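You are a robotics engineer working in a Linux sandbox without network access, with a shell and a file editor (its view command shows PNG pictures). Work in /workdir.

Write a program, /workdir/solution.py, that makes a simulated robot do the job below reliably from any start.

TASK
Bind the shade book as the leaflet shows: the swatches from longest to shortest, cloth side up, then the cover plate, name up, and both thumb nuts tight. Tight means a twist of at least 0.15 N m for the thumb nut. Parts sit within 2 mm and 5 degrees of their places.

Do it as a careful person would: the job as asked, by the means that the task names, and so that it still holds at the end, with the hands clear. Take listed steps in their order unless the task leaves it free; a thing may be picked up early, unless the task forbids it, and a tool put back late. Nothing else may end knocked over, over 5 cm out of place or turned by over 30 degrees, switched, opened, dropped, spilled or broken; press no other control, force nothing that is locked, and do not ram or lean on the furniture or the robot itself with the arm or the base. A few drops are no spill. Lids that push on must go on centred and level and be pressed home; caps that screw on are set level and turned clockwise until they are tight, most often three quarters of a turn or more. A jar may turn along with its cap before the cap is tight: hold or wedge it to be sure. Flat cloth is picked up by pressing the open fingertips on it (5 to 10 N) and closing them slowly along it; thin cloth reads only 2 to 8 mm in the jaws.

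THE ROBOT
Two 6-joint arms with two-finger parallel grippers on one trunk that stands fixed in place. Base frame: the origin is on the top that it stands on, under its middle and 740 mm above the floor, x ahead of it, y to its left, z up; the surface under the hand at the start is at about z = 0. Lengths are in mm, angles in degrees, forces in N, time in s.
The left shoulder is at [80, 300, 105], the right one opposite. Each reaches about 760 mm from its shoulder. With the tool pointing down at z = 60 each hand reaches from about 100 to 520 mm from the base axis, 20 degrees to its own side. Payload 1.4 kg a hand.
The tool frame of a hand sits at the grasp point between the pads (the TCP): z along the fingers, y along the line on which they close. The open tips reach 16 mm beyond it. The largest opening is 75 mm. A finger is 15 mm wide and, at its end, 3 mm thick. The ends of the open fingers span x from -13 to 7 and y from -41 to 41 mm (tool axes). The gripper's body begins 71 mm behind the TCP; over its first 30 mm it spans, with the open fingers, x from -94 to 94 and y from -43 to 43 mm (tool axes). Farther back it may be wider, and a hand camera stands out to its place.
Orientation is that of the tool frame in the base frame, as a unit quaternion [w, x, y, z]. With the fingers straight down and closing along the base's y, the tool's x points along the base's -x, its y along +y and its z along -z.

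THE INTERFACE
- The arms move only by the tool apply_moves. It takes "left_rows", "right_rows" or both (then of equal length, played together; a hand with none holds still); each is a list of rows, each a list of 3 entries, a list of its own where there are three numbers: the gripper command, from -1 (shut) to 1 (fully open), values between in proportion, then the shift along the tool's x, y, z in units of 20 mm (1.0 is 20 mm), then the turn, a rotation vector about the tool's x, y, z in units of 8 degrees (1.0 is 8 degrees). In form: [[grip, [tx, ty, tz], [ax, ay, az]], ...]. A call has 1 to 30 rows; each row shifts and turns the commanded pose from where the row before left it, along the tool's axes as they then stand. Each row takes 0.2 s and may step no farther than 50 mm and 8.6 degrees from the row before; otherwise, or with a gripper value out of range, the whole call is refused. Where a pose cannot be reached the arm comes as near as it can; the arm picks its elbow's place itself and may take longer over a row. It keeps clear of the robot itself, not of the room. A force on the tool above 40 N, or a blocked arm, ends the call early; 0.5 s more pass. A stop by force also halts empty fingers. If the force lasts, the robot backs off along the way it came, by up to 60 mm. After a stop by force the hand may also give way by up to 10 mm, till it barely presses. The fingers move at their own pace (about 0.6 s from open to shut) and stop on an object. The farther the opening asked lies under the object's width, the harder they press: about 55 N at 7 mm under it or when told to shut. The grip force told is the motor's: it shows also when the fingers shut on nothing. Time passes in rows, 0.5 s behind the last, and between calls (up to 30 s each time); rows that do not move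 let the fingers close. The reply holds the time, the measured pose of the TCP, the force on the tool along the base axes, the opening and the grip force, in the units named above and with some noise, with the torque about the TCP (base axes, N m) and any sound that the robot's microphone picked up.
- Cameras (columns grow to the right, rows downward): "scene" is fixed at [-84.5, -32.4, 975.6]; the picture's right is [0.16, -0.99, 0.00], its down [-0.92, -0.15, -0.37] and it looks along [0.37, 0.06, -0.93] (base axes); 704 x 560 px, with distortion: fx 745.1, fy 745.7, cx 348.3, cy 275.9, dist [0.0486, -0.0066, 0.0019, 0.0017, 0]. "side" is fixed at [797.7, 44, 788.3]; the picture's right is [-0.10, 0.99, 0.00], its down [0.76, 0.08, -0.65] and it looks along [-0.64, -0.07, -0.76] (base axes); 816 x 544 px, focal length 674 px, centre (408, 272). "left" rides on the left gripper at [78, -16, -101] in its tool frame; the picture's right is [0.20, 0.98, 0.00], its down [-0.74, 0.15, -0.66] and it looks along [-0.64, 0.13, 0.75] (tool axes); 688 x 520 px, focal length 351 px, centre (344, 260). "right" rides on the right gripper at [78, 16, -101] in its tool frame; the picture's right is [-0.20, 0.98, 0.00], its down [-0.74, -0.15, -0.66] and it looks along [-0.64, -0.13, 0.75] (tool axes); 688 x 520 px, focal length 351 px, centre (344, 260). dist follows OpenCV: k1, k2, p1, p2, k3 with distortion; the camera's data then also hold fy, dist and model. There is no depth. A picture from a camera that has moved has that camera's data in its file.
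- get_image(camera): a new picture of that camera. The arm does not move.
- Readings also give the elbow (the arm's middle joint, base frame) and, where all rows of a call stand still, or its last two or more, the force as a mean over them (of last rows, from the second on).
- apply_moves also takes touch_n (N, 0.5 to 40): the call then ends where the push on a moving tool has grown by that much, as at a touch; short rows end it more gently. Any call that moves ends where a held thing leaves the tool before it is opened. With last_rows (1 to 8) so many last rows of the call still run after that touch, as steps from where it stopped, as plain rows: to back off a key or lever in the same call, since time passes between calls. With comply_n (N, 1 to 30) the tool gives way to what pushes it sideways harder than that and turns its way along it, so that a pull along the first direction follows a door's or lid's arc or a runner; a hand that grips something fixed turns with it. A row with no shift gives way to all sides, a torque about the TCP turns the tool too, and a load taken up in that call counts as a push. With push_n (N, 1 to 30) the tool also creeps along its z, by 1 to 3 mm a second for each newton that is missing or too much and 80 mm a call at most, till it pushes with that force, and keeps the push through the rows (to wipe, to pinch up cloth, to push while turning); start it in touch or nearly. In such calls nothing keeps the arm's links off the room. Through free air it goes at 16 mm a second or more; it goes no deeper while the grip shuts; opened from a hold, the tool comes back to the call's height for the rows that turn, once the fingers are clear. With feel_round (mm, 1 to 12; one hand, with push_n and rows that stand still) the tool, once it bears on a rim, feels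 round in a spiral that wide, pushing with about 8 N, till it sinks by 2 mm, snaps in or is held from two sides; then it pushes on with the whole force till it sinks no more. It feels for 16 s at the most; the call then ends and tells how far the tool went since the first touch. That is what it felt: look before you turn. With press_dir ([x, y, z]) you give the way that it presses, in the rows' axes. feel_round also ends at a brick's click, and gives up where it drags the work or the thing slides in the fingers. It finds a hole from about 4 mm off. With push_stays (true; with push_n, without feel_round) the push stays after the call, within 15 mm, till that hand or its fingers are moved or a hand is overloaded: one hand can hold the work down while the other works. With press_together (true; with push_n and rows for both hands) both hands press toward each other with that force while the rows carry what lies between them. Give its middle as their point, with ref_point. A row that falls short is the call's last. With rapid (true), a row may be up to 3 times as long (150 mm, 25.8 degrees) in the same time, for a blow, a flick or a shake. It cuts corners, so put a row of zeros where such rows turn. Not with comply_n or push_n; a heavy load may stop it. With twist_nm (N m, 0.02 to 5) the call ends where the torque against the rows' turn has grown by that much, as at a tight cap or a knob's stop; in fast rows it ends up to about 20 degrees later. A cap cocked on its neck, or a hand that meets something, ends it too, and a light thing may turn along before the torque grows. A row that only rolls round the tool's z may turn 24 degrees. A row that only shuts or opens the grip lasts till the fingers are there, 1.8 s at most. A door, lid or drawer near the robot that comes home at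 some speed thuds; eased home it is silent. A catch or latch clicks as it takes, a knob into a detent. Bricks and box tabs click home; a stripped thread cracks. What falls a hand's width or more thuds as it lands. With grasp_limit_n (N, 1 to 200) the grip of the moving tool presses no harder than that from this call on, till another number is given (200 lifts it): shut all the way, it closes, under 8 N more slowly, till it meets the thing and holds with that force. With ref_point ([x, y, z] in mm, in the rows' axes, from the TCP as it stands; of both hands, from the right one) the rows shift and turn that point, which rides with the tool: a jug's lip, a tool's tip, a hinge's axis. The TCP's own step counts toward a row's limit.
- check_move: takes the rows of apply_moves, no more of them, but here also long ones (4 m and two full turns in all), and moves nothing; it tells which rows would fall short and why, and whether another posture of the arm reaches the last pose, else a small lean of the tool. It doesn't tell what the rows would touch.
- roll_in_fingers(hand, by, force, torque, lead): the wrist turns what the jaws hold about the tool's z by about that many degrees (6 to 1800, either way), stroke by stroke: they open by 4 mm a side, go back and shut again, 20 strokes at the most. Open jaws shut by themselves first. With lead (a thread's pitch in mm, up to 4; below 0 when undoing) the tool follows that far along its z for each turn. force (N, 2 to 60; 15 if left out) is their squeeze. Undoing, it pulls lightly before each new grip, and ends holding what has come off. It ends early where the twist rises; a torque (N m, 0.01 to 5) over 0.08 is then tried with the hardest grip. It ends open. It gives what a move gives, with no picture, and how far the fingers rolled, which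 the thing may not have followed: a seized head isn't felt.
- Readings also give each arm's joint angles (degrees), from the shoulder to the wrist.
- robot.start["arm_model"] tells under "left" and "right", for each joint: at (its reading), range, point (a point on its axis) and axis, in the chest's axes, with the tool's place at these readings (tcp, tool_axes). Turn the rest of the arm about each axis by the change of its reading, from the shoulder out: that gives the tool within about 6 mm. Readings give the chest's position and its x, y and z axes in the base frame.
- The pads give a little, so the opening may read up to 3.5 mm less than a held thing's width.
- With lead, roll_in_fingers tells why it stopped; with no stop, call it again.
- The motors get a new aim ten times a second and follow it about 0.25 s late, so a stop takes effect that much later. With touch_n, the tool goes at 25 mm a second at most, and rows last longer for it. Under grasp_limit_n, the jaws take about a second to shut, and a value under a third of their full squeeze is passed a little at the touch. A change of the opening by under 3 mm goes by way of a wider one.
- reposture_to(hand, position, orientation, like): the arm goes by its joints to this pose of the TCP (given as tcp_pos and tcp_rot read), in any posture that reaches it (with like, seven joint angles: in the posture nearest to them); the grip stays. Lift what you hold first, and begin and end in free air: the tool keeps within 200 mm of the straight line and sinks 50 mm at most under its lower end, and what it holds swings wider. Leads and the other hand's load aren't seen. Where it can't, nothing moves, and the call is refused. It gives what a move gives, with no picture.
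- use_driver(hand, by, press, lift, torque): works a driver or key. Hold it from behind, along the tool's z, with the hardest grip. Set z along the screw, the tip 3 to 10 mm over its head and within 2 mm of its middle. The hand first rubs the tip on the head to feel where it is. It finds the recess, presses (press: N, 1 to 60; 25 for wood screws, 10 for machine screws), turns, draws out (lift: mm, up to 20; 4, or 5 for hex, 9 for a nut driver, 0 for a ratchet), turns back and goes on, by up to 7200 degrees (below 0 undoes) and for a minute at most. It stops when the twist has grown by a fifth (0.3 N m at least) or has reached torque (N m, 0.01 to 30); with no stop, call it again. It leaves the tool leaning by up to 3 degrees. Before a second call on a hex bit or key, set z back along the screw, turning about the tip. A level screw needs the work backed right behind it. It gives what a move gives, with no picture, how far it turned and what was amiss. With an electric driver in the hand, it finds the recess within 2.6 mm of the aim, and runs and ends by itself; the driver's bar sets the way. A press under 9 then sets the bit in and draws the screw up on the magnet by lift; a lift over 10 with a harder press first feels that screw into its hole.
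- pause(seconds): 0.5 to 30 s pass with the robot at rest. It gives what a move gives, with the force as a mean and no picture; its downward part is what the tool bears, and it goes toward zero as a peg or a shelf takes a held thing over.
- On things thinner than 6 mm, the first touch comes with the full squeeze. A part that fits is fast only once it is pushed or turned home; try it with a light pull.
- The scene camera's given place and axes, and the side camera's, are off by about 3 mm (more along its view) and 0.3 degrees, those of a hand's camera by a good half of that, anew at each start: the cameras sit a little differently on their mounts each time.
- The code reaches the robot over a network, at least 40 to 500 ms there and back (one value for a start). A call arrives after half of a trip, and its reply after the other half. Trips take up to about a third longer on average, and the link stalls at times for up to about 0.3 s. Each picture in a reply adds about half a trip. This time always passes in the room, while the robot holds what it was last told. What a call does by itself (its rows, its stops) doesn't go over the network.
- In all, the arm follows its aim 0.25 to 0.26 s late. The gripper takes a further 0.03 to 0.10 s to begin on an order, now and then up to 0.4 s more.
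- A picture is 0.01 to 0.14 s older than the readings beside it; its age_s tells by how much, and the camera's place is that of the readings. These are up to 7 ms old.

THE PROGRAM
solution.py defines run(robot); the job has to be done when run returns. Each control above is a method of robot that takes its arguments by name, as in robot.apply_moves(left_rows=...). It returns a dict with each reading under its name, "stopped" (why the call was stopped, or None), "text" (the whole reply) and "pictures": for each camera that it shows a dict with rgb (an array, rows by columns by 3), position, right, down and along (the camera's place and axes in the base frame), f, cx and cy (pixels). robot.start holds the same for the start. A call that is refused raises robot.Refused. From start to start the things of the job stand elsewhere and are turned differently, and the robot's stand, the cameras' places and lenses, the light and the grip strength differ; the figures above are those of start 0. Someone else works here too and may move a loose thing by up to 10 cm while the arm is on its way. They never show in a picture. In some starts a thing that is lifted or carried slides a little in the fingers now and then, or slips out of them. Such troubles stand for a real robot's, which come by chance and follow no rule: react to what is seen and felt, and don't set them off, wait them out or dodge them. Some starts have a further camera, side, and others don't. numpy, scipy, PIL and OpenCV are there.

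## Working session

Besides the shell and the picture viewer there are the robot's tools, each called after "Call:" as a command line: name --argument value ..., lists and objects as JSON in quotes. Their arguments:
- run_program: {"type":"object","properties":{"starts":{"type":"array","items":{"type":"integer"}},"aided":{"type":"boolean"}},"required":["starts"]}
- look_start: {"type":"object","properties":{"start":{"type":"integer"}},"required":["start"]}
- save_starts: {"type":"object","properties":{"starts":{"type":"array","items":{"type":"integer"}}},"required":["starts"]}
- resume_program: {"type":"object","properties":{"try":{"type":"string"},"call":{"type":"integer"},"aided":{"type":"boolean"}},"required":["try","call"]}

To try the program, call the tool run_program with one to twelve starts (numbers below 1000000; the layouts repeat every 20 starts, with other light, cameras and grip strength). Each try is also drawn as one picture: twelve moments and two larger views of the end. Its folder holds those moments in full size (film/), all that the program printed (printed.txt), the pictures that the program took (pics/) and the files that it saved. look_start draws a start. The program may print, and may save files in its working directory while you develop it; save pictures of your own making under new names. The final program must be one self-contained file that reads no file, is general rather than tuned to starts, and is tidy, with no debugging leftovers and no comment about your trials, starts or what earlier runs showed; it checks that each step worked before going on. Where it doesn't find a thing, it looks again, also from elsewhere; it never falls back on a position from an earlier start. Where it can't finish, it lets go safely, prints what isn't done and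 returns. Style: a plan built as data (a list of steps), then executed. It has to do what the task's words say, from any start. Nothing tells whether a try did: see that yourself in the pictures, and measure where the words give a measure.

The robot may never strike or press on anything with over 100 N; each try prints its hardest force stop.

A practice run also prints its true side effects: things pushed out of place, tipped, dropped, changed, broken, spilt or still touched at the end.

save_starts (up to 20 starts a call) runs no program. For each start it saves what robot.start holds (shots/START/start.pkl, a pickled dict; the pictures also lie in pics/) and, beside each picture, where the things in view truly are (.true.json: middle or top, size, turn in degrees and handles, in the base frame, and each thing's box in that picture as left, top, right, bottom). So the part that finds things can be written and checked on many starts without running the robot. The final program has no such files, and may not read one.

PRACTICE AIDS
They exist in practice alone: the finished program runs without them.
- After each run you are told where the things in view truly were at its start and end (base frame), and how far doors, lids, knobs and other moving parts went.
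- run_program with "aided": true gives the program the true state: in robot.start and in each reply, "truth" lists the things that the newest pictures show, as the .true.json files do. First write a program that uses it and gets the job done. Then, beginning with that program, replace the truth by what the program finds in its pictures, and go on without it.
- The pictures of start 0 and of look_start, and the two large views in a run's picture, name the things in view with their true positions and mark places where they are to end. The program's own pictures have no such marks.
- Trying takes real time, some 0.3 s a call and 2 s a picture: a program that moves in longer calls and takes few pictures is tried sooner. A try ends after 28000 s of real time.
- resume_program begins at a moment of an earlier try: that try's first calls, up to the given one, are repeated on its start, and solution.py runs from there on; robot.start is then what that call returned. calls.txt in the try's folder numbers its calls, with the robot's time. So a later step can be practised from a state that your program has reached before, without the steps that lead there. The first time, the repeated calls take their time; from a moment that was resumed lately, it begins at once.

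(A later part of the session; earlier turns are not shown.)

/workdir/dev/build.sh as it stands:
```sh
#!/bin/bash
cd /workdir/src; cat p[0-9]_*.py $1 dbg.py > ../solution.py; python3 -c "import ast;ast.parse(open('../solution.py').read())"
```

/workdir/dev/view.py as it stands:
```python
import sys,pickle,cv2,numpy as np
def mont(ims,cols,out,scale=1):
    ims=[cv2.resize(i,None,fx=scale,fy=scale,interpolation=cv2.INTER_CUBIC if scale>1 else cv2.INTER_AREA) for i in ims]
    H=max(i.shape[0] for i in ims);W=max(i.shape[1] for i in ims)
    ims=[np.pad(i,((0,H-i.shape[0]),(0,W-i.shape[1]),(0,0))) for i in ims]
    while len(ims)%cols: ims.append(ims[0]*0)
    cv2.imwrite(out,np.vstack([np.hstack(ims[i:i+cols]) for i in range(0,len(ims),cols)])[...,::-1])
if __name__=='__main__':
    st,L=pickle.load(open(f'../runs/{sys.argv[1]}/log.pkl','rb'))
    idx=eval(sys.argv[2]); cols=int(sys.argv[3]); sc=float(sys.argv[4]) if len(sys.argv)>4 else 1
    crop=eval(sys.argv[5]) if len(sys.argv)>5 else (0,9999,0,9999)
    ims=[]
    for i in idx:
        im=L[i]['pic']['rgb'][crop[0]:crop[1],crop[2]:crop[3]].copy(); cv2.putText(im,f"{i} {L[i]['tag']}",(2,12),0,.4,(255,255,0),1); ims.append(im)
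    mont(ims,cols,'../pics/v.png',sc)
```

```bash
cd /workdir; dev/build.sh; cat dev/lg.py; cat summ.py | head -40
```

```text
import pickle,json,time,sys,glob,os
import cv2, numpy as np
from view import mont
np.set_printoptions(precision=2,suppress=True,linewidth=220)
def load(run):
    d=f'/workdir/runs/{run}'; _,L=pickle.load(open(d+'/log.pkl','rb'))
    F=sorted(f for f in glob.glob(d+'/pics/*.png'))
    for l in L: l['file']=None
    F=sorted((f for f in F if not os.path.basename(f).startswith('000')),key=lambda f:int(os.path.basename(f).split('_')[0]))
    F=F[len(F)-len(L):] if len(F)>len(L) else F
    for l,f in zip(L,F):
        assert l['cam'] in os.path.basename(f),(l['tag'],f); l['file']=f
    return L
def img(l): return cv2.imread(l['file'])[...,::-1].copy()
def pic(l): return dict(l['pic'],rgb=img(l))
if __name__=='__main__':
    L=load(sys.argv[1]); idx=eval(sys.argv[2]); cols=int(sys.argv[3]); sc=float(sys.argv[4]) if len(sys.argv)>4 else 1
    crop=eval(sys.argv[5]) if len(sys.argv)>5 else (0,9999,0,9999)
    ims=[]
    for i in idx:
        im=img(L[i])[crop[0]:crop[1],crop[2]:crop[3]].copy(); cv2.putText(im,f"p{i}",(2,12),0,.45,(255,0,255),1); ims.append(im)
    mont(ims,cols,'/workdir/pics/v.png',sc)
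import json,pickle,glob
for s in range(20):
    d=pickle.load(open(f'shots/{s}/start.pkl','rb'))
    P=d['pictures']
    t=json.load(open(f'shots/{s}/pics/000_scene.true.json'))['things']
    print('==',s,list(P), d['left_tcp_pos'], d['right_tcp_pos'], P['scene']['position'], P['scene']['rgb'].shape, P['scene']['f'], P['left']['rgb'].shape,P['left']['f'],d['chest position'])
    print('   '+'; '.join(f"{x['name'].replace(' swatch','').replace('shade book ','')} {[int(c) for c in x['centre']]} {x['size'][1]:.0f} {x['yaw']:.0f}/{x['tilt']}" for x in t))
```

Call:
run_program --starts '[41,44,47,42]' --aided true

```text
start 41: the program ran to its end; ended at 1319 s after 600 calls; force stops 0; side effects: none; picture: runs/013_start41/film.png
truly, at the start (base frame, mm): blue swatch middle [287.0, -210.0, 22.0], turned -90.0 degrees; red swatch middle [298.0, 260.0, 22.0], turned -90.0 degrees; green swatch middle [309.0, 80.0, 22.0], turned -90.0 degrees; black swatch middle [355.0, 170.0, 22.0], turned -90.0 degrees; yellow swatch middle [366.0, -120.0, 22.0], turned -90.0 degrees; pink swatch middle [206.0, -120.0, 22.0], turned -90.0 degrees; teal swatch middle [197.0, 170.0, 22.0], turned -90.0 degrees; cover plate middle [374.0, -300.0, 22.0], turned -90.0 degrees; thumb nut middle [270.0, -364.0, 7.0], turned 61.0 degrees; thumb nut middle [184.0, -398.0, 7.0], turned 85.0 degrees; shade book leaflet middle [568.0, -44.0, 133.0], turned -91.0 degrees; shade book back middle [285.0, -20.0, 34.0], turned -90.0 degrees; shade book board middle [290.0, -20.0, 10.0], turned -90.0 degrees
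truly, at the end (base frame, mm): blue swatch middle [290.0, -19.0, 24.0], turned -90.0 degrees; red swatch middle [300.0, -18.0, 27.0], turned -90.0 degrees; green swatch middle [312.0, -18.0, 30.0], turned -90.0 degrees; black swatch middle [322.0, -18.0, 33.0], turned -90.0 degrees; yellow swatch middle [333.0, -19.0, 36.0], turned -90.0 degrees; pink swatch middle [344.0, -19.0, 39.0], turned -90.0 degrees; teal swatch middle [355.0, -19.0, 42.0], turned -90.0 degrees; cover plate middle [366.0, -19.0, 46.0], turned -90.0 degrees; thumb nut middle [392.0, -18.0, 59.0], turned 151.0 degrees; thumb nut middle [171.0, 67.0, 18.0], turned -130.0 degrees
fasten far - the nut is not on the far post
fasten far - the nut does not go on
fasten far - the nut does not go on
fasten far - the nut does not go on
fasten far - the nut does not go on
fasten far - the nut does not go on
fasten far - the nut does not go on
fasten far - the nut does not go on
Not done: fasten far; fasten near

start 44: the program ran to its end; ended at 493 s after 232 calls; force stops 0; side effects: none; picture: runs/013_start44/film.png
truly, at the start (base frame, mm): blue swatch middle [337.0, -210.0, 22.0], turned -90.0 degrees; red swatch middle [348.0, 260.0, 22.0], turned -90.0 degrees; green swatch middle [359.0, 80.0, 22.0], turned -90.0 degrees; black swatch middle [405.0, 170.0, 22.0], turned -90.0 degrees; yellow swatch middle [416.0, -120.0, 22.0], turned -90.0 degrees; pink swatch middle [256.0, -120.0, 22.0], turned -90.0 degrees; teal swatch middle [247.0, 170.0, 22.0], turned -90.0 degrees; cover plate middle [424.0, -300.0, 22.0], turned -90.0 degrees; thumb nut middle [182.0, -365.0, 7.0], turned -58.0 degrees; thumb nut middle [279.0, -370.0, 7.0], turned -141.0 degrees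; shade book back middle [335.0, -20.0, 34.0], turned -90.0 degrees; shade book board middle [340.0, -20.0, 10.0], turned -90.0 degrees; shade book leaflet middle [623.0, -19.0, 133.0], turned -90.0 degrees
truly, at the end (base frame, mm): blue swatch middle [337.0, -21.0, 24.0], turned -89.0 degrees; red swatch middle [348.0, -20.0, 27.0], turned -89.0 degrees; green swatch middle [359.0, -20.0, 30.0], turned -89.0 degrees; black swatch middle [370.0, -20.0, 33.0], turned -90.0 degrees; yellow swatch middle [381.0, -20.0, 36.0], turned -90.0 degrees; pink swatch middle [392.0, -20.0, 39.0], turned -90.0 degrees; teal swatch middle [403.0, -19.0, 42.0], turned -90.0 degrees; cover plate middle [414.0, -20.0, 46.0], turned -89.0 degrees; thumb nut middle [102.0, -375.0, 7.0], turned -57.0 degrees; thumb nut middle [251.0, -382.0, 7.0], turned -5.0 degrees; shade book back middle [335.0, -20.0, 34.0], turned -90.0 degrees; shade book board middle [340.0, -20.0, 10.0], turned -90.0 degrees
fasten far - no hand can get at the nut
fasten far - stopped in row 11 (right hand): the held thing left the tool; the commanded pose is now the measured one
fasten far - no hand can get at the nut
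fasten far - no hand can get at the nut
fasten far - no hand can get at the nut
fasten far - no hand can get at the nut
fasten far - no hand can get at the nut
fasten far - no hand can get at the nut
Not done: fasten far; fasten near

start 47: the program ran to its end; ended at 484 s after 203 calls; force stops 0; side effects: none; picture: runs/013_start47/film.png
truly, at the start (base frame, mm): blue swatch middle [337.0, -160.0, 22.0], turned -90.0 degrees; red swatch middle [348.0, 310.0, 22.0], turned -90.0 degrees; green swatch middle [359.0, 130.0, 22.0], turned -90.0 degrees; black swatch middle [405.0, 220.0, 22.0], turned -90.0 degrees; yellow swatch middle [416.0, -70.0, 22.0], turned -90.0 degrees; pink swatch middle [256.0, -70.0, 22.0], turned -90.0 degrees; teal swatch middle [247.0, 220.0, 22.0], turned -90.0 degrees; cover plate middle [424.0, -250.0, 22.0], turned -90.0 degrees; thumb nut middle [164.0, -6.0, 12.0], turned 89.0 degrees; thumb nut middle [211.0, -223.0, 18.0], turned 87.0 degrees; shade book back middle [335.0, 30.0, 34.0], turned -90.0 degrees; shade book board middle [340.0, 30.0, 10.0], turned -90.0 degrees; shade book leaflet middle [616.0, 34.0, 133.0], turned -90.0 degrees
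truly, at the end (base frame, mm): blue swatch middle [337.0, 30.0, 24.0], turned -90.0 degrees; red swatch middle [348.0, 30.0, 27.0], turned -90.0 degrees; green swatch middle [360.0, 30.0, 30.0], turned -90.0 degrees; black swatch middle [370.0, 30.0, 33.0], turned -91.0 degrees; yellow swatch middle [382.0, 30.0, 36.0], turned -90.0 degrees; pink swatch middle [392.0, 30.0, 39.0], turned -90.0 degrees; teal swatch middle [403.0, 30.0, 42.0], turned -90.0 degrees; cover plate middle [414.0, 29.0, 46.0], turned -90.0 degrees; thumb nut middle [164.0, -6.0, 12.0], turned 89.0 degrees; thumb nut middle [279.0, -170.0, 18.0], turned 122.0 degrees; shade book back middle [335.0, 30.0, 34.0], turned -90.0 degrees; shade book board middle [340.0, 30.0, 10.0], turned -90.0 degrees
fasten far - the nut is not where it was
fasten far - the nut is not where it was
fasten far - the nut is not where it was
fasten far - the nut is not where it was
fasten far - the nut is not where it was
fasten far - the nut is not where it was
fasten far - the nut is not where it was
fasten far - the nut is not where it was
Not done: fasten far; fasten near

start 42: the program ran to its end; ended at 747 s after 341 calls; force stops 0; side effects: none; picture: runs/013_start42/film.png
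truly, at the start (base frame, mm): blue swatch middle [337.0, -110.0, 22.0], turned -90.0 degrees; red swatch middle [348.0, 360.0, 22.0], turned -90.0 degrees; green swatch middle [359.0, 180.0, 22.0], turned -90.0 degrees; black swatch middle [405.0, 270.0, 22.0], turned -90.0 degrees; yellow swatch middle [416.0, -20.0, 22.0], turned -90.0 degrees; pink swatch middle [256.0, -20.0, 22.0], turned -90.0 degrees; teal swatch middle [247.0, 270.0, 22.0], turned -90.0 degrees; cover plate middle [424.0, -200.0, 22.0], turned -90.0 degrees; thumb nut middle [401.0, -294.0, 7.0], turned 12.0 degrees; thumb nut middle [254.0, -276.0, 7.0], turned -8.0 degrees; shade book back middle [335.0, 80.0, 34.0], turned -90.0 degrees; shade book board middle [340.0, 80.0, 10.0], turned -90.0 degrees; shade book leaflet middle [623.0, 84.0, 133.0], turned -90.0 degrees
truly, at the end (base frame, mm): blue swatch middle [339.0, 80.0, 24.0], turned -91.0 degrees; red swatch middle [349.0, 80.0, 27.0], turned -91.0 degrees; green swatch middle [360.0, 79.0, 30.0], turned -90.0 degrees; black swatch middle [371.0, 79.0, 33.0], turned -90.0 degrees; yellow swatch middle [382.0, 80.0, 36.0], turned -91.0 degrees; pink swatch middle [393.0, 80.0, 39.0], turned -91.0 degrees; teal swatch middle [404.0, 80.0, 42.0], turned -91.0 degrees; cover plate middle [416.0, 80.0, 46.0], turned -91.0 degrees; thumb nut middle [441.0, 79.0, 55.0], turned 50.0 degrees; thumb nut middle [261.0, -259.0, 12.0], turned 0.0 degrees; shade book back middle [336.0, 80.0, 34.0], turned -90.0 degrees; shade book board middle [340.0, 80.0, 10.0], turned -90.0 degrees
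fasten near - stopped in row 8 (right hand): the held thing left the tool; the commanded pose is now the measured one
fasten near - no hand can get at the nut
fasten near - no hand can get at the nut
fasten near - no hand can get at the nut
fasten near - no hand can get at the nut
fasten near - no hand can get at the nut
fasten near - no hand can get at the nut
fasten near - no hand can get at the nut
Not done: fasten near
```

```bash
cd /workdir/runs; for s in 41; do echo == $s; awk '/bind., .cover/{f=1} f' 013_start$s/out.txt | cut -c1-260 | head -70; done
```

```text
== 41
[174|p40|330s] CHECKPOINT 174 ('bind', 'cover')
[174|p40|330s] sweeps far [('right', 15, 120), ('right', 20, 120), ('right', 25, 120), ('right', 30, 120), ('left', 15, 120), ('left', 20, 120), ('left', 25, 120), ('left', 30, 120)]
[176|p41|336s] nut spot [ 272.98 -361.3     9.  ] 499.18
[176|p41|336s] nut spot [ 186.8  -395.28    9.  ] 493.35
[177|p41|336s] grasp 12.5 right [ 273.05 -357.14   18.75] 15.0 -91.03 42.0 True 0.0
[179|p42|345s]   look r  [ 269.  -355.1   45.5] d [-0.5  1.6 -1.1] [ 0.1 -0.  -0.1] sd [0.82 0.44 0.56] boa48/52
[179|p42|345s] nut [ 270.96 -361.75    8.91] 0.04 -87.69
[184|p43|353s]   look r  [ 270.7 -356.3   16.7] d [-0.2  0.6 -0.2] [-0.  0.  0.] sd [0.89 0.47 0.45] boa39/45 held 0.7 [-3.6 -0.   9.4] 18.7 gap 22.4
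[187|p44|364s]   look r  [385.1 -26.2  85. ] d [ 0.7 -1.8 -0.2] [-0.1 -0.  -0.1] sd [0.17 0.16 0.19] boa121/180 pos28/40 cov22/22 held 0.87 [-3.7 -0.1  9.4] 18.8 gap 22.4
[187|p44|364s] hover [2.48 4.53 0.  ] 12.07 [-0.53  1.26 40.  ]
[188|p44|368s] resync [ 0.12 -0.11 -0.87  0.15  0.1   0.14]
[191|p45|372s]   look r  [384.9 -24.8  84. ] d [ 0.  -1.  -0.1] [-0.1 -0.  -0.1] sd [0.19 0.15 0.17] boa116/183 pos32/46 cov24/24 held 0.84 [-3.7 -0.1  9.4] 18.8 gap 22.4
[191|p45|372s] hover [2.42 2.84 0.  ] 11.44 [ 0.5  -1.14 40.11]
[195|p46|377s]   look r  [387.6 -21.2  84.7] d [ 0.2 -0.3  0.1] [ 0. -0. -0.] sd [0.17 0.14 0.16] boa120/186 pos36/46 cov26/26 held 0.92 [-3.7 -0.1  9.4] 18.6 gap 22.4
[195|p46|377s] hover [-0.4  -0.79  0.  ] 12.26 [ 1.25 -2.19 39.91]
[198|p46|383s] in [-0.67 -0.05 -4.56] [ 0.35 -0.04 39.79]
[199|p46|386s] started [-1.15  0.47  3.68]
[204|p47|398s]   look r  [392.4 -22.4  95.8] d [ 1.4 -1.9  0.9] [ 0.1 -0.1  0.1] sd [0.13 0.22 0.14] boa132/163 pos19/37 bla10/15 yel19/21 pin21/21 tea19/22 cov30/30
[204|p47|398s] book [-0.63 -0.94  0.  ] -0.09
[204|p47|398s] on post 0.48 [-0.12  0.31  4.51] 0.04
[204|p47|398s] TROUBLE fasten ('far',) the nut is not on the far post
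[205|p47|404s] CHECKPOINT 205 clear
[205|p47|404s] sweeps far [('right', 15, 120), ('right', 20, 120), ('right', 25, 120), ('right', 30, 120), ('left', 15, 120), ('left', 20, 120), ('left', 25, 120), ('left', 30, 120)]
[206|p48|404s] nut spot [ 186.8  -395.28    9.  ] 493.35
[207|p48|404s] grasp 9.5 right [ 186.21 -391.16   18.75] 15.0 -81.87 42.0 True 0.0
[209|p49|413s]   look r  [ 185.  -388.9   45.6] d [ 1.   0.9 -0.9] [ 0.  -0.1 -0. ] sd [0.43 0.45 0.84] boa31/31
[209|p49|413s] nut [ 185.55 -395.46    8.67] 0.06 -95.83
[214|p50|421s]   look r  [ 184.6 -391.8   16.6] d [ 0.   0.3 -0.2] [ 0. -0.  0.] sd [0.49 0.5  0.76] boa28/28 held 0.79 [-2.   0.   8.9] 14.7 gap 22.8
[217|p51|431s]   look r  [388.2 -22.   87.6] d [ 0.2 -1.2  0.4] [-0.  -0.1 -0.1] sd [0.2  0.17 0.21] boa118/177 pos12/46 cov22/23 held 0.93 [-1.8  0.   8.9] 14.6 gap 22.7
[217|p51|431s] hover [1.44 1.85 0.  ] 14.41 [ 0.02  0.34 39.99]
[222|p52|437s]   look r  [390.2 -19.3  87.8] d [ 0.3 -0.2  0. ] [ 0. -0. -0.] sd [0.17 0.15 0.18] boa119/178 pos12/46 cov22/25 held 0.93 [-1.8  0.   8.9] 14.4 gap 22.7
[222|p52|437s] hover [-0.57 -0.93  0.  ] 14.67 [ 0.64 -0.44 40.06]
[225|p52|443s] in [0.43 0.1  9.1 ] [ 0.16  0.55 40.05]
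[226|p52|447s] in [ 0.8  -0.02  9.23] [ 0.18  0.8  39.91]
[227|p52|452s] in [ 1.1  -0.28  9.31] [ 0.19  0.8  39.81]
[228|p52|456s] in [ 1.31 -0.2   9.4 ] [ 0.06  0.8  39.9 ]
[230|p53|459s]   look r  [388.6 -21.7  87.3] d [-0.  -0.2 -0.1] [ 0. -0.  0.] sd [0.17 0.16 0.2 ] boa128/176 pos12/46 cov22/23 held 0.91 [-1.8 -0.   8.9] 14.3 gap 22.7
[230|p53|459s] hover [1.15 1.67 0.  ] 14.11 [-0.04  0.58 40.28]
[233|p54|463s]   look r  [389.5 -19.6  87.4] d [-0.  -0.1  0.1] [ 0. -0.  0.] sd [0.15 0.15 0.19] boa124/178 pos15/46 cov22/24 held 0.88 [-1.8 -0.   8.9] 14.2 gap 22.7
[233|p54|463s] hover [ 0.15 -0.48 -0.  ] 14.21 [ 0.49  0.18 40.37]
[235|p54|467s] in [0.38 0.15 9.01] [ 0.13  1.04 40.33]
[236|p54|471s] in [0.77 0.49 9.12] [ 0.02  1.28 40.33]
[237|p54|476s] in [1.02 0.28 9.12] [ 0.03  1.18 40.18]
[238|p54|480s] in [1.21 0.37 9.11] [ 0.04  1.29 40.07]
[240|p55|483s]   look r  [388.4 -20.   87.6] d [ 0.1 -0.7 -0.2] [ 0.  -0.1 -0. ] sd [0.18 0.16 0.19] boa112/176 pos11/46 cov21/24 held 0.79 [-1.7 -0.1  8.9] 14.2 gap 22.8
[240|p55|483s] hover [1.25 0.02 0.  ] 14.37 [ 0.06  0.37 40.3 ]
[242|p56|485s]   look r  [389.7 -19.2  87.8] d [ 0.  -0.4 -0. ] [ 0.  -0.1 -0.1] sd [0.16 0.15 0.19] boa124/178 pos14/46 cov21/24 held 0.83 [-1.7 -0.1  8.9] 14.2 gap 22.8
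[242|p56|485s] hover [-0.09 -0.78  0.  ] 14.57 [ 0.12 -0.11 40.28]
[245|p56|491s] in [0.86 0.7  8.68] [-0.09  0.74 40.25]
[246|p56|496s] in [1.23 0.7  8.8 ] [-0.19  0.87 40.13]
[247|p56|500s] in [1.35 0.98 8.78] [-0.2   0.87 40.14]
[248|p56|504s] in [1.57 0.79 9.08] [-0.2  1.  40.1]
[249|p56|507s] TROUBLE fasten ('far',) the nut does not go on
[251|p57|514s]   look r  [171.2  69.5  48.5] d [ 0.4 -0.  -1. ] [-0.   0.  -0.2] sd [0.21 0.69 0.42] boa60/94 red7/12 gre7/13 bla5/10 held 0.95 [-1.8  0.   9. ] 14.4 gap 22.7
[255|p57|519s] set down [171.52  71.95  20.  ] 1.22
[258|p58|522s]   look r  [170.1  67.8  60.8] d [-0.1 -0.1 -0.2] [-0.  0. -0.] sd [0.23 0.67 0.4 ] boa80/148 red6/11 gre8/15 bla7/12 yel3/10
[258|p58|522s] nut [172.01  73.95  20.01] 0.08 -63.19
[259|p58|530s] CHECKPOINT 259 clear
[259|p58|530s] sweeps far [('right', 15, 120), ('right', 20, 120), ('right', 25, 120), ('right', 30, 120), ('left', 15, 120), ('left', 20, 120), ('left', 25, 120), ('left', 30, 120)]
[260|p59|530s] nut spot [172.75  71.39  20.  ] 388.81
[261|p59|530s] grasp 5.0 right [171.53  67.4   29.75] 15.0 73.1 42.0 True 0.0
[264|p60|542s]   look r  [169.9  68.5  57.1] d [ 0.4 -0.2 -0.7] [-0.3 -0.  -0.3] sd [0.2  0.53 0.32] boa117/156 red6/11 gre8/14 bla6/11 yel1/9
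[264|p60|542s] nut [172.35  73.06  19.85] 0.03 -77.91
[267|p61|547s]   look r  [170.5  70.3  28.2] d [ 0.3 -0.2 -0. ] [ 0.  -0.2 -0.1] sd [0.15 0.56 0.29] boa47/67 blu5/10 red8/13 gre6/11 held 0.96 [-2.  -0.   9.5] 14.6 gap 22.1
[269|p62|554s]   look r  [385.5 -19.7  87.7] d [-0.7  0.  -0. ] [ 0.1 -0.1  0.2] sd [0.16 0.17 0.22] boa114/176 pos18/46 cov12/22 held 0.84 [-1.5  0.   9.2] 17.4 gap 22.1
[269|p62|554s] hover [ 4.36 -0.24 -0.  ] 14.1 [-1.57  2.94 40.52]
[271|p63|558s]   look r  [385.8 -21.1  83.8] d [-0.1 -0.6 -0.7] [-0.   0.   0.1] sd [0.17 0.17 0.18] boa117/181 pos20/42 cov14/22 held 0.84 [-1.6  0.   9.2] 17.6 gap 22.1
[271|p63|558s] hover [ 3.51  0.52 -0.  ] 10.64 [ 0.32 -0.86 40.44]
[275|p64|563s]   look r  [388.9 -20.4  84.1] d [ 0.4 -0.3  0.2] [-0.  -0.1 -0.2] sd [0.22 0.26 0.28] boa115/184 pos18/46 cov3/24 held 0.87 [-1.6 -0.   9.2] 17.6 gap 22.1
[275|p64|563s] hover [ 0.16 -0.12  0.  ] 10.97 [-0.42 -1.88 40.29]
```

```bash
cd /workdir/runs; for s in 44 47; do echo == $s; awk '/bind., .cover/{f=1} f' 013_start$s/out.txt | cut -c1-260 | head -32; done
```

```text
== 44
[171|p36|333s] CHECKPOINT 171 ('bind', 'cover')
[171|p36|333s] sweeps far [('right', 15, 120), ('right', 20, 120), ('right', 25, 120), ('right', 30, 120), ('left', 25, 100), ('left', 30, 120)]
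[173|p37|340s] nut spot [ 181.17 -364.05    9.  ] 472.53
[173|p37|340s] nut spot [ 278.29 -369.36    9.  ] 450.36
[174|p37|340s] grasp 106.0 right [ 181.08 -361.64   19.33] 5.0 -87.9 42.0 False 0.0
[176|p38|352s]   look r  [ 180.8 -360.6   48.8] d [ 1.2  0.1 -0.3] [-0.  -0.2 -0.1] sd [0.21 0.57 0.93] boa31/31
[176|p38|352s] nut [ 100.86 -374.95    8.99] 0.04 65.28
[177|p38|352s] CHECK t: row 12, 15, 16, 17 (row 12: the arm would meet the robot's body; short by 4.0 mm and 2.0 degrees; no clear posture reaches the last pose from here)
[178|p38|352s] CHECK t: row 12, 15, 16, 17 (row 12: the arm would meet the robot's body; short by 5.0 mm and 3.0 degrees; no clear posture reaches the last pose from here)
[179|p38|352s] CHECK ow 13, 14, 17, 18, 19 (row 13: the arm would meet the robot's body; short by 5.0 mm and 5.0 degrees; no clear posture reaches the last pose from here)
[180|p38|352s] CHECK hort: row 15, 16, 17 (row 15: the arm would meet the robot's body; short by 19.0 mm and 0.0 degrees; no clear posture reaches the last pose from here)
[181|p38|352s] CHECK hort: row 15, 16, 17 (row 15: the arm would meet the robot's body; short by 20.0 mm and 0.0 degrees; no clear posture reaches the last pose from here)
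[182|p38|352s] CHECK 3, 14, 16, 17, 18, 19 (row 13: the arm would meet the robot's body; short by 5.0 mm and 5.0 degrees; no clear posture reaches the last pose from here)
[183|p38|352s] CHECK ow 11, 13, 14, 15, 16 (row 11: the arm would meet the robot's body; short by 6.0 mm and 3.0 degrees; no clear posture reaches the last pose from here)
[184|p38|352s] CHECK 2, 13, 15, 16, 17, 18 (row 12: the arm would meet the robot's body; short by 6.0 mm and 5.0 degrees; no clear posture reaches the last pose from here)
[185|p38|352s] CHECK hort: row 14, 15, 16 (row 14: the arm would meet the robot's body; short by 19.0 mm and 0.0 degrees; no clear posture reaches the last pose from here)
[186|p38|352s] CHECK hort: row 13, 14, 15 (row 13: the arm would meet the robot's body; short by 17.0 mm and 0.0 degrees; no clear posture reaches the last pose from here)
[187|p38|352s] CHECK hort: row 14, 15, 16 (row 14: the arm would meet the robot's body; short by 18.0 mm and 0.0 degrees; no clear posture reaches the last pose from here)
[188|p38|352s] CHECK hort: row 13, 14, 15 (row 13: the arm would meet the robot's body; short by 17.0 mm and 0.0 degrees; no clear posture reaches the last pose from here)
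[188|p38|352s] TROUBLE fasten ('far',) no hand can get at the nut
[189|p38|391s] CHECKPOINT 189 clear
[189|p38|391s] sweeps far [('right', 15, 120), ('right', 20, 120), ('right', 25, 120), ('right', 30, 120), ('left', 25, 100), ('left', 30, 120)]
[190|p39|391s] nut spot [ 278.33 -369.34    9.  ] 457.74
[191|p39|391s] grasp 11.0 right [ 277.44 -365.27   18.75] 15.0 -77.63 42.0 True 0.0
[193|p40|399s]   look r  [ 274.1 -363.4   46.3] d [-0.3  0.5 -0.2] [0.1 0.1 0.1] sd [0.58 0.56 0.7 ] boa46/46
[193|p40|399s] nut [ 277.57 -369.65    9.17] 0.13 101.16
[198|p41|407s]   look r  [ 279.2 -365.1   16.7] d [-0.2 -0.1  0.3] [0. 0. 0.] sd [0.65 0.6  0.58] boa37/37 held 0.89 [-2.3  0.   8.5] 17.5 gap 22.4
[199|p41|411s] STOP apply_moves stopped in row 11 (right hand): the held thing left the tool; the commanded pose is now the measured one
[199|p41|411s] TROUBLE fasten ('far',) stopped in row 11 (right hand): the held thing left the tool; the commanded pose is now the measured one
[200|p41|414s] CHECKPOINT 200 clear
[200|p41|414s] sweeps far [('right', 15, 120), ('right', 20, 120), ('right', 25, 120), ('right', 30, 120), ('left', 25, 100), ('left', 30, 120)]
[201|p42|414s] nut spot [ 249.3  -380.83    9.  ] 381.38
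== 47
[159|p36|313s] CHECKPOINT 159 ('bind', 'cover')
[159|p36|313s] sweeps far [('right', 20, 100), ('right', 25, 120), ('right', 30, 120), ('left', 15, 120), ('left', 20, 120), ('left', 25, 120), ('left', 30, 120)]
[161|p37|320s] nut spot [ 214.46 -222.04   20.  ] 482.53
[161|p37|320s] nut spot [168.36  -3.59   9.  ] 210.44
[162|p37|320s] grasp 12.0 right [ 209.71 -220.48   29.35] 20.0 -18.2 42.0 True 0.0
[164|p38|344s]   look r  [ 207.4 -220.3   57.6] d [-0.3  0.  -1.1] [0.2 0.1 0.1] sd [0.21 0.29 0.25] boa141/163
[164|p38|344s] nut [ 282.26 -169.98   19.61] 0.16 36.83
[165|p38|344s] grasp 7.5 right [ 277.94 -172.51   28.96] 20.0 30.34 42.0 True 0.16
[167|p39|356s]   look r  [ 276.8 -171.2   60.3] d [-1.1  0.5  0.3] [0.  0.1 0.2] sd [0.12 0.18 0.13] boa167/263 gre12/12 bla13/23 yel20/23 pin16/18
[167|p39|356s] TROUBLE fasten ('far',) the nut is not where it was
[168|p39|362s] CHECKPOINT 168 clear
[168|p39|362s] sweeps far [('right', 20, 100), ('right', 25, 120), ('right', 30, 120), ('left', 15, 120), ('left', 20, 120), ('left', 25, 120), ('left', 30, 120)]
[169|p40|362s] nut spot [ 282.63 -169.45   20.  ] 452.58
[169|p40|362s] nut spot [168.36  -3.59   9.  ] 210.44
[170|p40|362s] grasp 7.5 right [ 278.31 -171.98   29.35] 20.0 30.4 42.0 True 0.0
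[172|p41|373s]   look r  [ 276.2 -172.1   57.1] d [-0.5  0.4  0.1] [-0.   0.   0.1] sd [0.12 0.17 0.12] boa167/254 gre11/11 bla13/23 yel21/23 pin16/18
[172|p41|373s] TROUBLE fasten ('far',) the nut is not where it was
[173|p41|379s] CHECKPOINT 173 clear
[173|p41|379s] sweeps far [('right', 20, 100), ('right', 25, 120), ('right', 30, 120), ('left', 15, 120), ('left', 20, 120), ('left', 25, 120), ('left', 30, 120)]
[174|p42|379s] nut spot [ 282.53 -169.49   20.  ] 450.58
[174|p42|379s] nut spot [168.21  -3.41   9.  ] 204.37
[175|p42|379s] grasp 7.5 right [ 278.22 -172.02   29.35] 20.0 30.4 42.0 True 0.0
[177|p43|390s]   look r  [ 277.3 -173.    58.5] d [ 0.1 -0.8  0.2] [ 0.   0.  -0.1] sd [0.13 0.18 0.12] boa161/257 gre10/10 bla17/23 yel22/23 pin16/18
[177|p43|390s] TROUBLE fasten ('far',) the nut is not where it was
[178|p43|397s] CHECKPOINT 178 clear
[178|p43|397s] sweeps far [('right', 20, 100), ('right', 25, 120), ('right', 30, 120), ('left', 15, 120), ('left', 20, 120), ('left', 25, 120), ('left', 30, 120)]
[179|p44|397s] nut spot [ 282.49 -169.52   20.  ] 452.55
[179|p44|397s] nut spot [168.08  -3.69   9.  ] 210.41
[180|p44|397s] grasp 7.5 right [ 278.18 -172.05   29.35] 20.0 30.4 42.0 True 0.0
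[182|p45|409s]   look r  [ 278.9 -171.1   61. ] d [-0.4  0.6  0. ] [0.  0.  0.1] sd [0.12 0.17 0.12] boa168/264 gre12/12 bla13/23 yel21/23 pin17/19
[182|p45|409s] TROUBLE fasten ('far',) the nut is not where it was
[183|p45|415s] CHECKPOINT 183 clear
```

```bash
cd /workdir/runs; for s in 42; do echo == $s; awk '/bind., .cover/{f=1} f' 013_start$s/out.txt | cut -c1-260 | head -80; done
```

```text
== 42
[167|p36|277s] CHECKPOINT 167 ('bind', 'cover')
[167|p36|277s] sweeps far [('left', 15, 120), ('left', 20, 120), ('left', 25, 120), ('left', 30, 120)]
[169|p37|284s] nut spot [ 401.63 -296.96    9.  ] 448.92
[169|p37|284s] nut spot [ 254.78 -278.61    9.  ] 432.21
[170|p37|284s] grasp 100.0 right [ 399.22 -296.98   19.33] 5.0 0.53 42.0 False 0.0
[172|p38|290s]   look r  [ 398.7 -296.3   48.3] d [0.8 1.1 2.6] [ 0.3 -0.3 -0.2] sd [0.44 0.21 0.57] boa71/81
[172|p38|290s] nut [ 462.64 -315.81    9.73] 5.15 5.61
[173|p38|290s] grasp 100.0 right [ 460.23 -315.71   20.06] 5.0 -2.23 42.0 False 5.15
[175|p39|297s]   look r  [ 461.6 -314.5   47.3] d [0.3 0.4 1.6] [ 0.1 -0.2 -0. ] sd [0.55 0.31 0.68] boa44/52
[175|p39|297s] nut [ 463.93 -316.21    8.84] 0.11 3.6
[178|p40|301s]   look r  [ 463.5 -315.2   18.9] d [0.3 0.6 1.1] [ 0.  -0.1 -0. ] sd [0.6  0.31 0.59] boa28/35 held 0.92 [0.4 0.  9.9] 5.3 gap 23.0
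[181|p41|310s]   look r  [267.9 -41.6  52.3] d [ 0.8 -0.5  0.8] [-0.1 -0.1 -0. ] sd [0.07 0.14 0.19] boa106/128 blu14/23 red8/22 held 0.95 [0.3 0.  9.9] 5.3 gap 23.0
[182|p41|312s] set down [267.37 -41.81  19.32] 0.25
[185|p42|314s]   look r  [268.3 -41.2  57.5] d [ 0.3 -0.5 -0.4] [-0.  -0.1  0. ] sd [0.08 0.14 0.2 ] boa114/135 blu11/23 red10/14 pin10/10
[185|p42|314s] nut [267.98 -41.7   20.  ] 0.09 82.63
[187|p42|321s] grasp 5.0 left [265.81 -38.15  29.75] 15.0 -58.64 42.0 True 0.09
[190|p43|330s]   look l  [267.2 -40.1  59.5] d [-0.4  1.  -0.3] [ 0.1 -0.   0.1] sd [0.07 0.18 0.12] boa235/256
[190|p43|330s] nut [268.14 -42.52  19.6 ] 0.18 -26.81
[193|p44|334s]   look l  [266.2 -39.2  27.4] d [-0.8  0.2  0.7] [-0.  -0.1 -0.1] sd [0.05 0.24 0.11] boa153/175 held 0.88 [-2.4  0.1  9.1] 14.8 gap 23.4
[195|p45|340s]   look l  [436.6  81.5  85.2] d [-0.7  1.   0.3] [-0.  0. -0.] sd [0.13 0.1  0.14] boa171/179 pos27/38 cov21/21 held 0.98 [-2.4  0.2  9.1] 15.0 gap 23.4
[195|p45|340s] hover [ 2.14 -1.53  0.  ] 11.95 [  0.22   0.93 -30.17]
[199|p46|343s]   look l  [439.9  80.4  85.3] d [-0.1  0.4  0.3] [-0.  -0.1  0. ] sd [0.12 0.1  0.14] boa159/168 pos37/46 cov24/24 held 0.99 [-2.4  0.2  9.1] 15.1 gap 23.4
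[199|p46|343s] hover [-1.27 -0.32  0.  ] 12.1 [  0.24   0.16 -30.12]
[201|p47|345s]   look l  [439.7  80.2  85.3] d [0.1 0.4 0.1] [ 0. -0.  0.] sd [0.11 0.1  0.14] boa156/165 pos32/46 cov24/24 held 0.99 [-2.4  0.2  9.2] 15.1 gap 23.4
[201|p47|345s] hover [-1.11 -0.13 -0.  ] 12.03 [  0.18   0.26 -29.91]
[204|p47|349s] in [ 0.07 -0.44 -5.03] [  0.76   2.35 -30.06]
[205|p47|352s] started [ 0.12 -0.56  3.03]
[209|p47|363s] resync [-0.21  0.02 -1.31  0.13  0.03 -0.19]
[212|p48|367s]   look l  [435.4  75.5  94.5] d [ 0.3 -0.   0.4] [-0.2 -0.1 -0.1] sd [0.15 0.13 0.15] boa99/141 pos15/39 tea5/9 cov24/26
[212|p48|367s] book [-0.57  1.04  0.  ] -0.16
[212|p48|367s] on post 0.89 [0.13 0.16 4.58] 0.16
[215|p48|375s] stroke 120.16 0.0 [ 0.   -0.22  0.11] 22.4 [-0.18  0.11 -2.1 ] [0. 0. 0.] [-0.28  1.15 -0.89  0.95 -1.21 -0.77]
[219|p48|388s] stroke 240.53 -0.01 [-0.05 -0.16  0.08] 23.1 [-0.47 -2.36 -2.2 ] [ 0.23 -1.85  1.12] [-0.38  1.39 -1.66  1.66 -0.89 -0.57]
[223|p48|401s] stroke 360.94 0.0 [-0.03 -0.31  0.08] 23.8 [-0.02 -2.6  -1.61] [ 0.03 -3.6   1.73] [-0.38  0.87 -0.73  0.92 -1.28 -0.57]
[227|p48|414s] stroke 480.99 -0.06 [ 0.11 -0.03  0.02] 22.5 [-0.14 -1.   -0.29] [-0.27 -3.89  1.69] [-0.25  1.45 -1.49  1.3  -1.28 -0.74]
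[231|p48|426s] stroke 601.22 0.03 [-0.04 -0.36  0.11] 23.4 [-0.08 -1.69 -1.4 ] [-0.75 -3.97  2.2 ] [-0.23  1.1  -1.22  1.28 -1.27 -0.62]
[235|p48|438s] stroke 718.23 -0.05 [-0.03 -0.33  0.03] 23.4 [-0.03 -0.99 -1.  ] [-0.61 -4.12  2.67] [-0.33  1.01 -1.13  1.12 -1.51 -0.51]
[239|p48|450s] stroke 838.55 0.04 [-0.03 -0.34  0.12] 22.1 [ 0.33  0.16 -0.1 ] [-0.42 -4.27  2.48] [-0.13  0.96 -0.88  0.77 -1.57 -0.41]
[243|p48|462s] stroke 951.47 0.01 [-0.04 -0.34  0.09] 23.4 [ 0.82 -2.16 -2.11] [-1.34 -4.28  3.45] [-0.28  0.76 -1.04  1.38 -1.17 -0.33]
[247|p48|474s] stroke 1071.68 0.01 [-0.01 -0.17  0.1 ] 23.1 [ 0.26  0.31 -0.88] [-1.1  -4.04  3.69] [-0.02  1.26 -1.7   1.59 -1.37 -0.4 ]
[251|p48|486s] stroke 1192.05 0.0 [-0.06 -0.17  0.09] 22.4 [ 0.34 -1.12 -1.59] [-1.51 -4.42  4.4 ] [-0.08  1.24 -1.92  2.03 -1.17 -0.27]
[255|p48|498s] stroke 1312.44 -0.02 [-0.03 -0.31  0.07] 23.6 [ 0.32 -0.57 -0.61] [-1.58 -4.66  4.66] [-0.17  0.84 -1.19  1.29 -1.37 -0.25]
[259|p48|510s] stroke 1433.07 0.0 [-0.03 -0.32  0.09] 23.4 [ 0.73 -0.45 -1.7 ] [-1.61 -4.8   5.28] [-0.06  0.95 -1.74  1.73 -1.47 -0.04]
[263|p48|522s] stroke 1553.53 0.01 [ 0.14 -0.33  0.1 ] 22.5 [ 0.53 -0.06 -1.6 ] [-1.47 -5.1   5.84] [-0.05  0.99 -1.83  1.87 -1.46 -0.13]
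[267|p48|534s] stroke 1674.01 0.01 [ 0.02 -0.34  0.1 ] 23.3 [ 1.02 -0.95 -1.01] [-1.87 -5.19  6.36] [-0.13  0.55 -1.28  1.56 -1.56 -0.21]
[271|p48|547s] stroke 1794.54 0.0 [ 0.   -0.34  0.09] 23.6 [ 1.13 -0.61 -1.3 ] [-2.45 -5.21  6.77] [-0.01  0.98 -1.97  2.21 -1.26 -0.09]
[275|p48|559s] stroke 1914.79 -0.02 [ 0.14 -0.17  0.07] 22.5 [ 0.92 -0.06 -0.7 ] [-2.43 -5.54  6.98] [ 0.01  0.7  -1.55  1.77 -1.46 -0.27]
[279|p48|571s] stroke 2035.06 -0.01 [-0.04 -0.12  0.08] 23.2 [ 0.86 -0.72 -0.89] [-2.89 -5.68  7.25] [ 0.03  1.06 -2.14  2.4  -1.25 -0.25]
[283|p48|583s] stroke 2153.67 0.27 [ 0.15 -0.18  0.36] 23.7 [ 1.02 -0.24 -1.01] [-2.7  -5.42  7.61] [ 0.11  0.67 -1.73  2.19 -1.56 -1.87]
[286|p49|586s]   look l  [442.7  80.4  92.9] d [-2.1  1.1  2.1] [ 0.3 -0.2 -0. ] sd [0.14 0.17 0.14] boa235/255 pos7/23 yel14/16 pin16/21 tea16/22 cov7/29
[286|p49|586s] book [-0.02  1.    0.  ] -0.34
[286|p49|586s] on post 0.74 [ 0.66 -0.22  1.18] 0.26
[286|p49|586s] CHECKPOINT 286 ('fasten', 'far')
[286|p49|586s] sweeps near [('right', 25, 100), ('right', 30, 120), ('left', 15, 120), ('left', 20, 120), ('left', 25, 120), ('left', 30, 120)]
[288|p50|592s] nut spot [ 254.9  -278.56    9.  ] 429.86
[289|p50|592s] grasp 14.5 right [ 251.28 -283.08   17.88] 25.0 51.3 42.0 True 0.0
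[292|p51|601s]   look r  [ 251.1 -282.8   43.6] d [ 1.6 -1.1 -0.8] [ 0.3  0.1 -0. ] sd [0.18 0.58 0.52] boa152/328 blu1/29 red15/23 gre10/11
[292|p51|601s] nut [ 255.06 -277.11    8.89] 0.08 -105.69
[295|p52|605s]   look r  [ 253.7 -282.    15.6] d [ 0.4  0.1 -0.4] [-0.  -0.1 -0.1] sd [0.2  0.7  0.42] boa103/223 blu19/39 red13/33 gre19/27 bla16/22 yel3/10 held 0.97 [-2.3 -0.   9.8] 22.5 gap 22.8
[296|p52|608s] STOP apply_moves stopped in row 8 (right hand): the held thing left the tool; the commanded pose is now the measured one
[296|p52|608s] TROUBLE fasten ('near',) stopped in row 8 (right hand): the held thing left the tool; the commanded pose is now the measured one
[297|p52|612s] CHECKPOINT 297 clear
[297|p52|612s] sweeps near [('right', 25, 100), ('right', 30, 120), ('left', 15, 120), ('left', 20, 120), ('left', 25, 120), ('left', 30, 120)]
[298|p53|612s] nut spot [ 262.67 -261.35    9.  ] 255.94
[299|p53|612s] grasp 35.08 right [ 262.19 -267.88   17.34] 30.0 85.81 42.0 True 0.0
[301|p53|623s] resync [ 0.45  0.28 -1.17  0.06 -0.27  0.67]
[304|p54|627s]   look r  [ 260.5 -268.7   47.6] d [ 0.6 -1.5 -0.2] [-0.2 -0.2 -0.1] sd [0.38 0.45 0.32] boa169/276 pos1/13 blu0/31 red2/32 gre23/47 bla23/41 yel16/36 pin16/30 tea11/25
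[304|p54|627s] nut [ 260.53 -258.88   12.13] 89.36 89.89
[304|p54|627s] TROUBLE fasten ('near',) no hand can get at the nut
[305|p54|634s] CHECKPOINT 305 clear
[305|p54|634s] sweeps near [('right', 25, 100), ('right', 30, 120), ('left', 15, 120), ('left', 20, 120), ('left', 25, 120), ('left', 30, 120)]
[306|p55|634s] nut spot [ 262.53 -261.26    9.  ] 255.92
[307|p55|634s] grasp 35.41 right [ 262.05 -267.79   17.34] 30.0 85.85 42.0 True 0.0
[310|p56|646s]   look r  [ 258.7 -267.7   48.1] d [ 0.1 -0.2  0.1] [-0.  0. -0.] sd [0.33 0.4  0.28] boa156/277 pos1/10 blu0/32 red3/33 gre23/47 bla22/41 yel17/36 pin14/30 tea13/25
[310|p56|646s] nut [ 260.77 -259.26   12.24] 89.87 90.27
[310|p56|646s] TROUBLE fasten ('near',) no hand can get at the nut
[311|p56|654s] CHECKPOINT 311 clear
[311|p56|654s] sweeps near [('right', 25, 100), ('right', 30, 120), ('left', 15, 120), ('left', 20, 120), ('left', 25, 120), ('left', 30, 120)]
[312|p57|654s] nut spot [ 262.61 -261.29    9.  ] 258.28
[313|p57|654s] grasp 35.32 right [ 262.14 -267.82   17.34] 30.0 85.83 42.0 True 0.0
```

```bash
cd /workdir/dev; python3 lg.py 013_start41 "[46,47,48,51]" 2 1; cp ../pics/v.png ../pics/a.png; python3 lg.py 013_start47 "[37,38,39,41]" 2 1; cp ../pics/v.png ../pics/b.png; python3 lg.py 013_start42 "[52,53,54,49]" 2 1; cp ../pics/v.png ../pics/c.png;  python3 lg.py 013_start44 "[37,38,41,42]" 2 1; cp ../pics/v.png ../pics/d.png
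```

```text
(no output)
```

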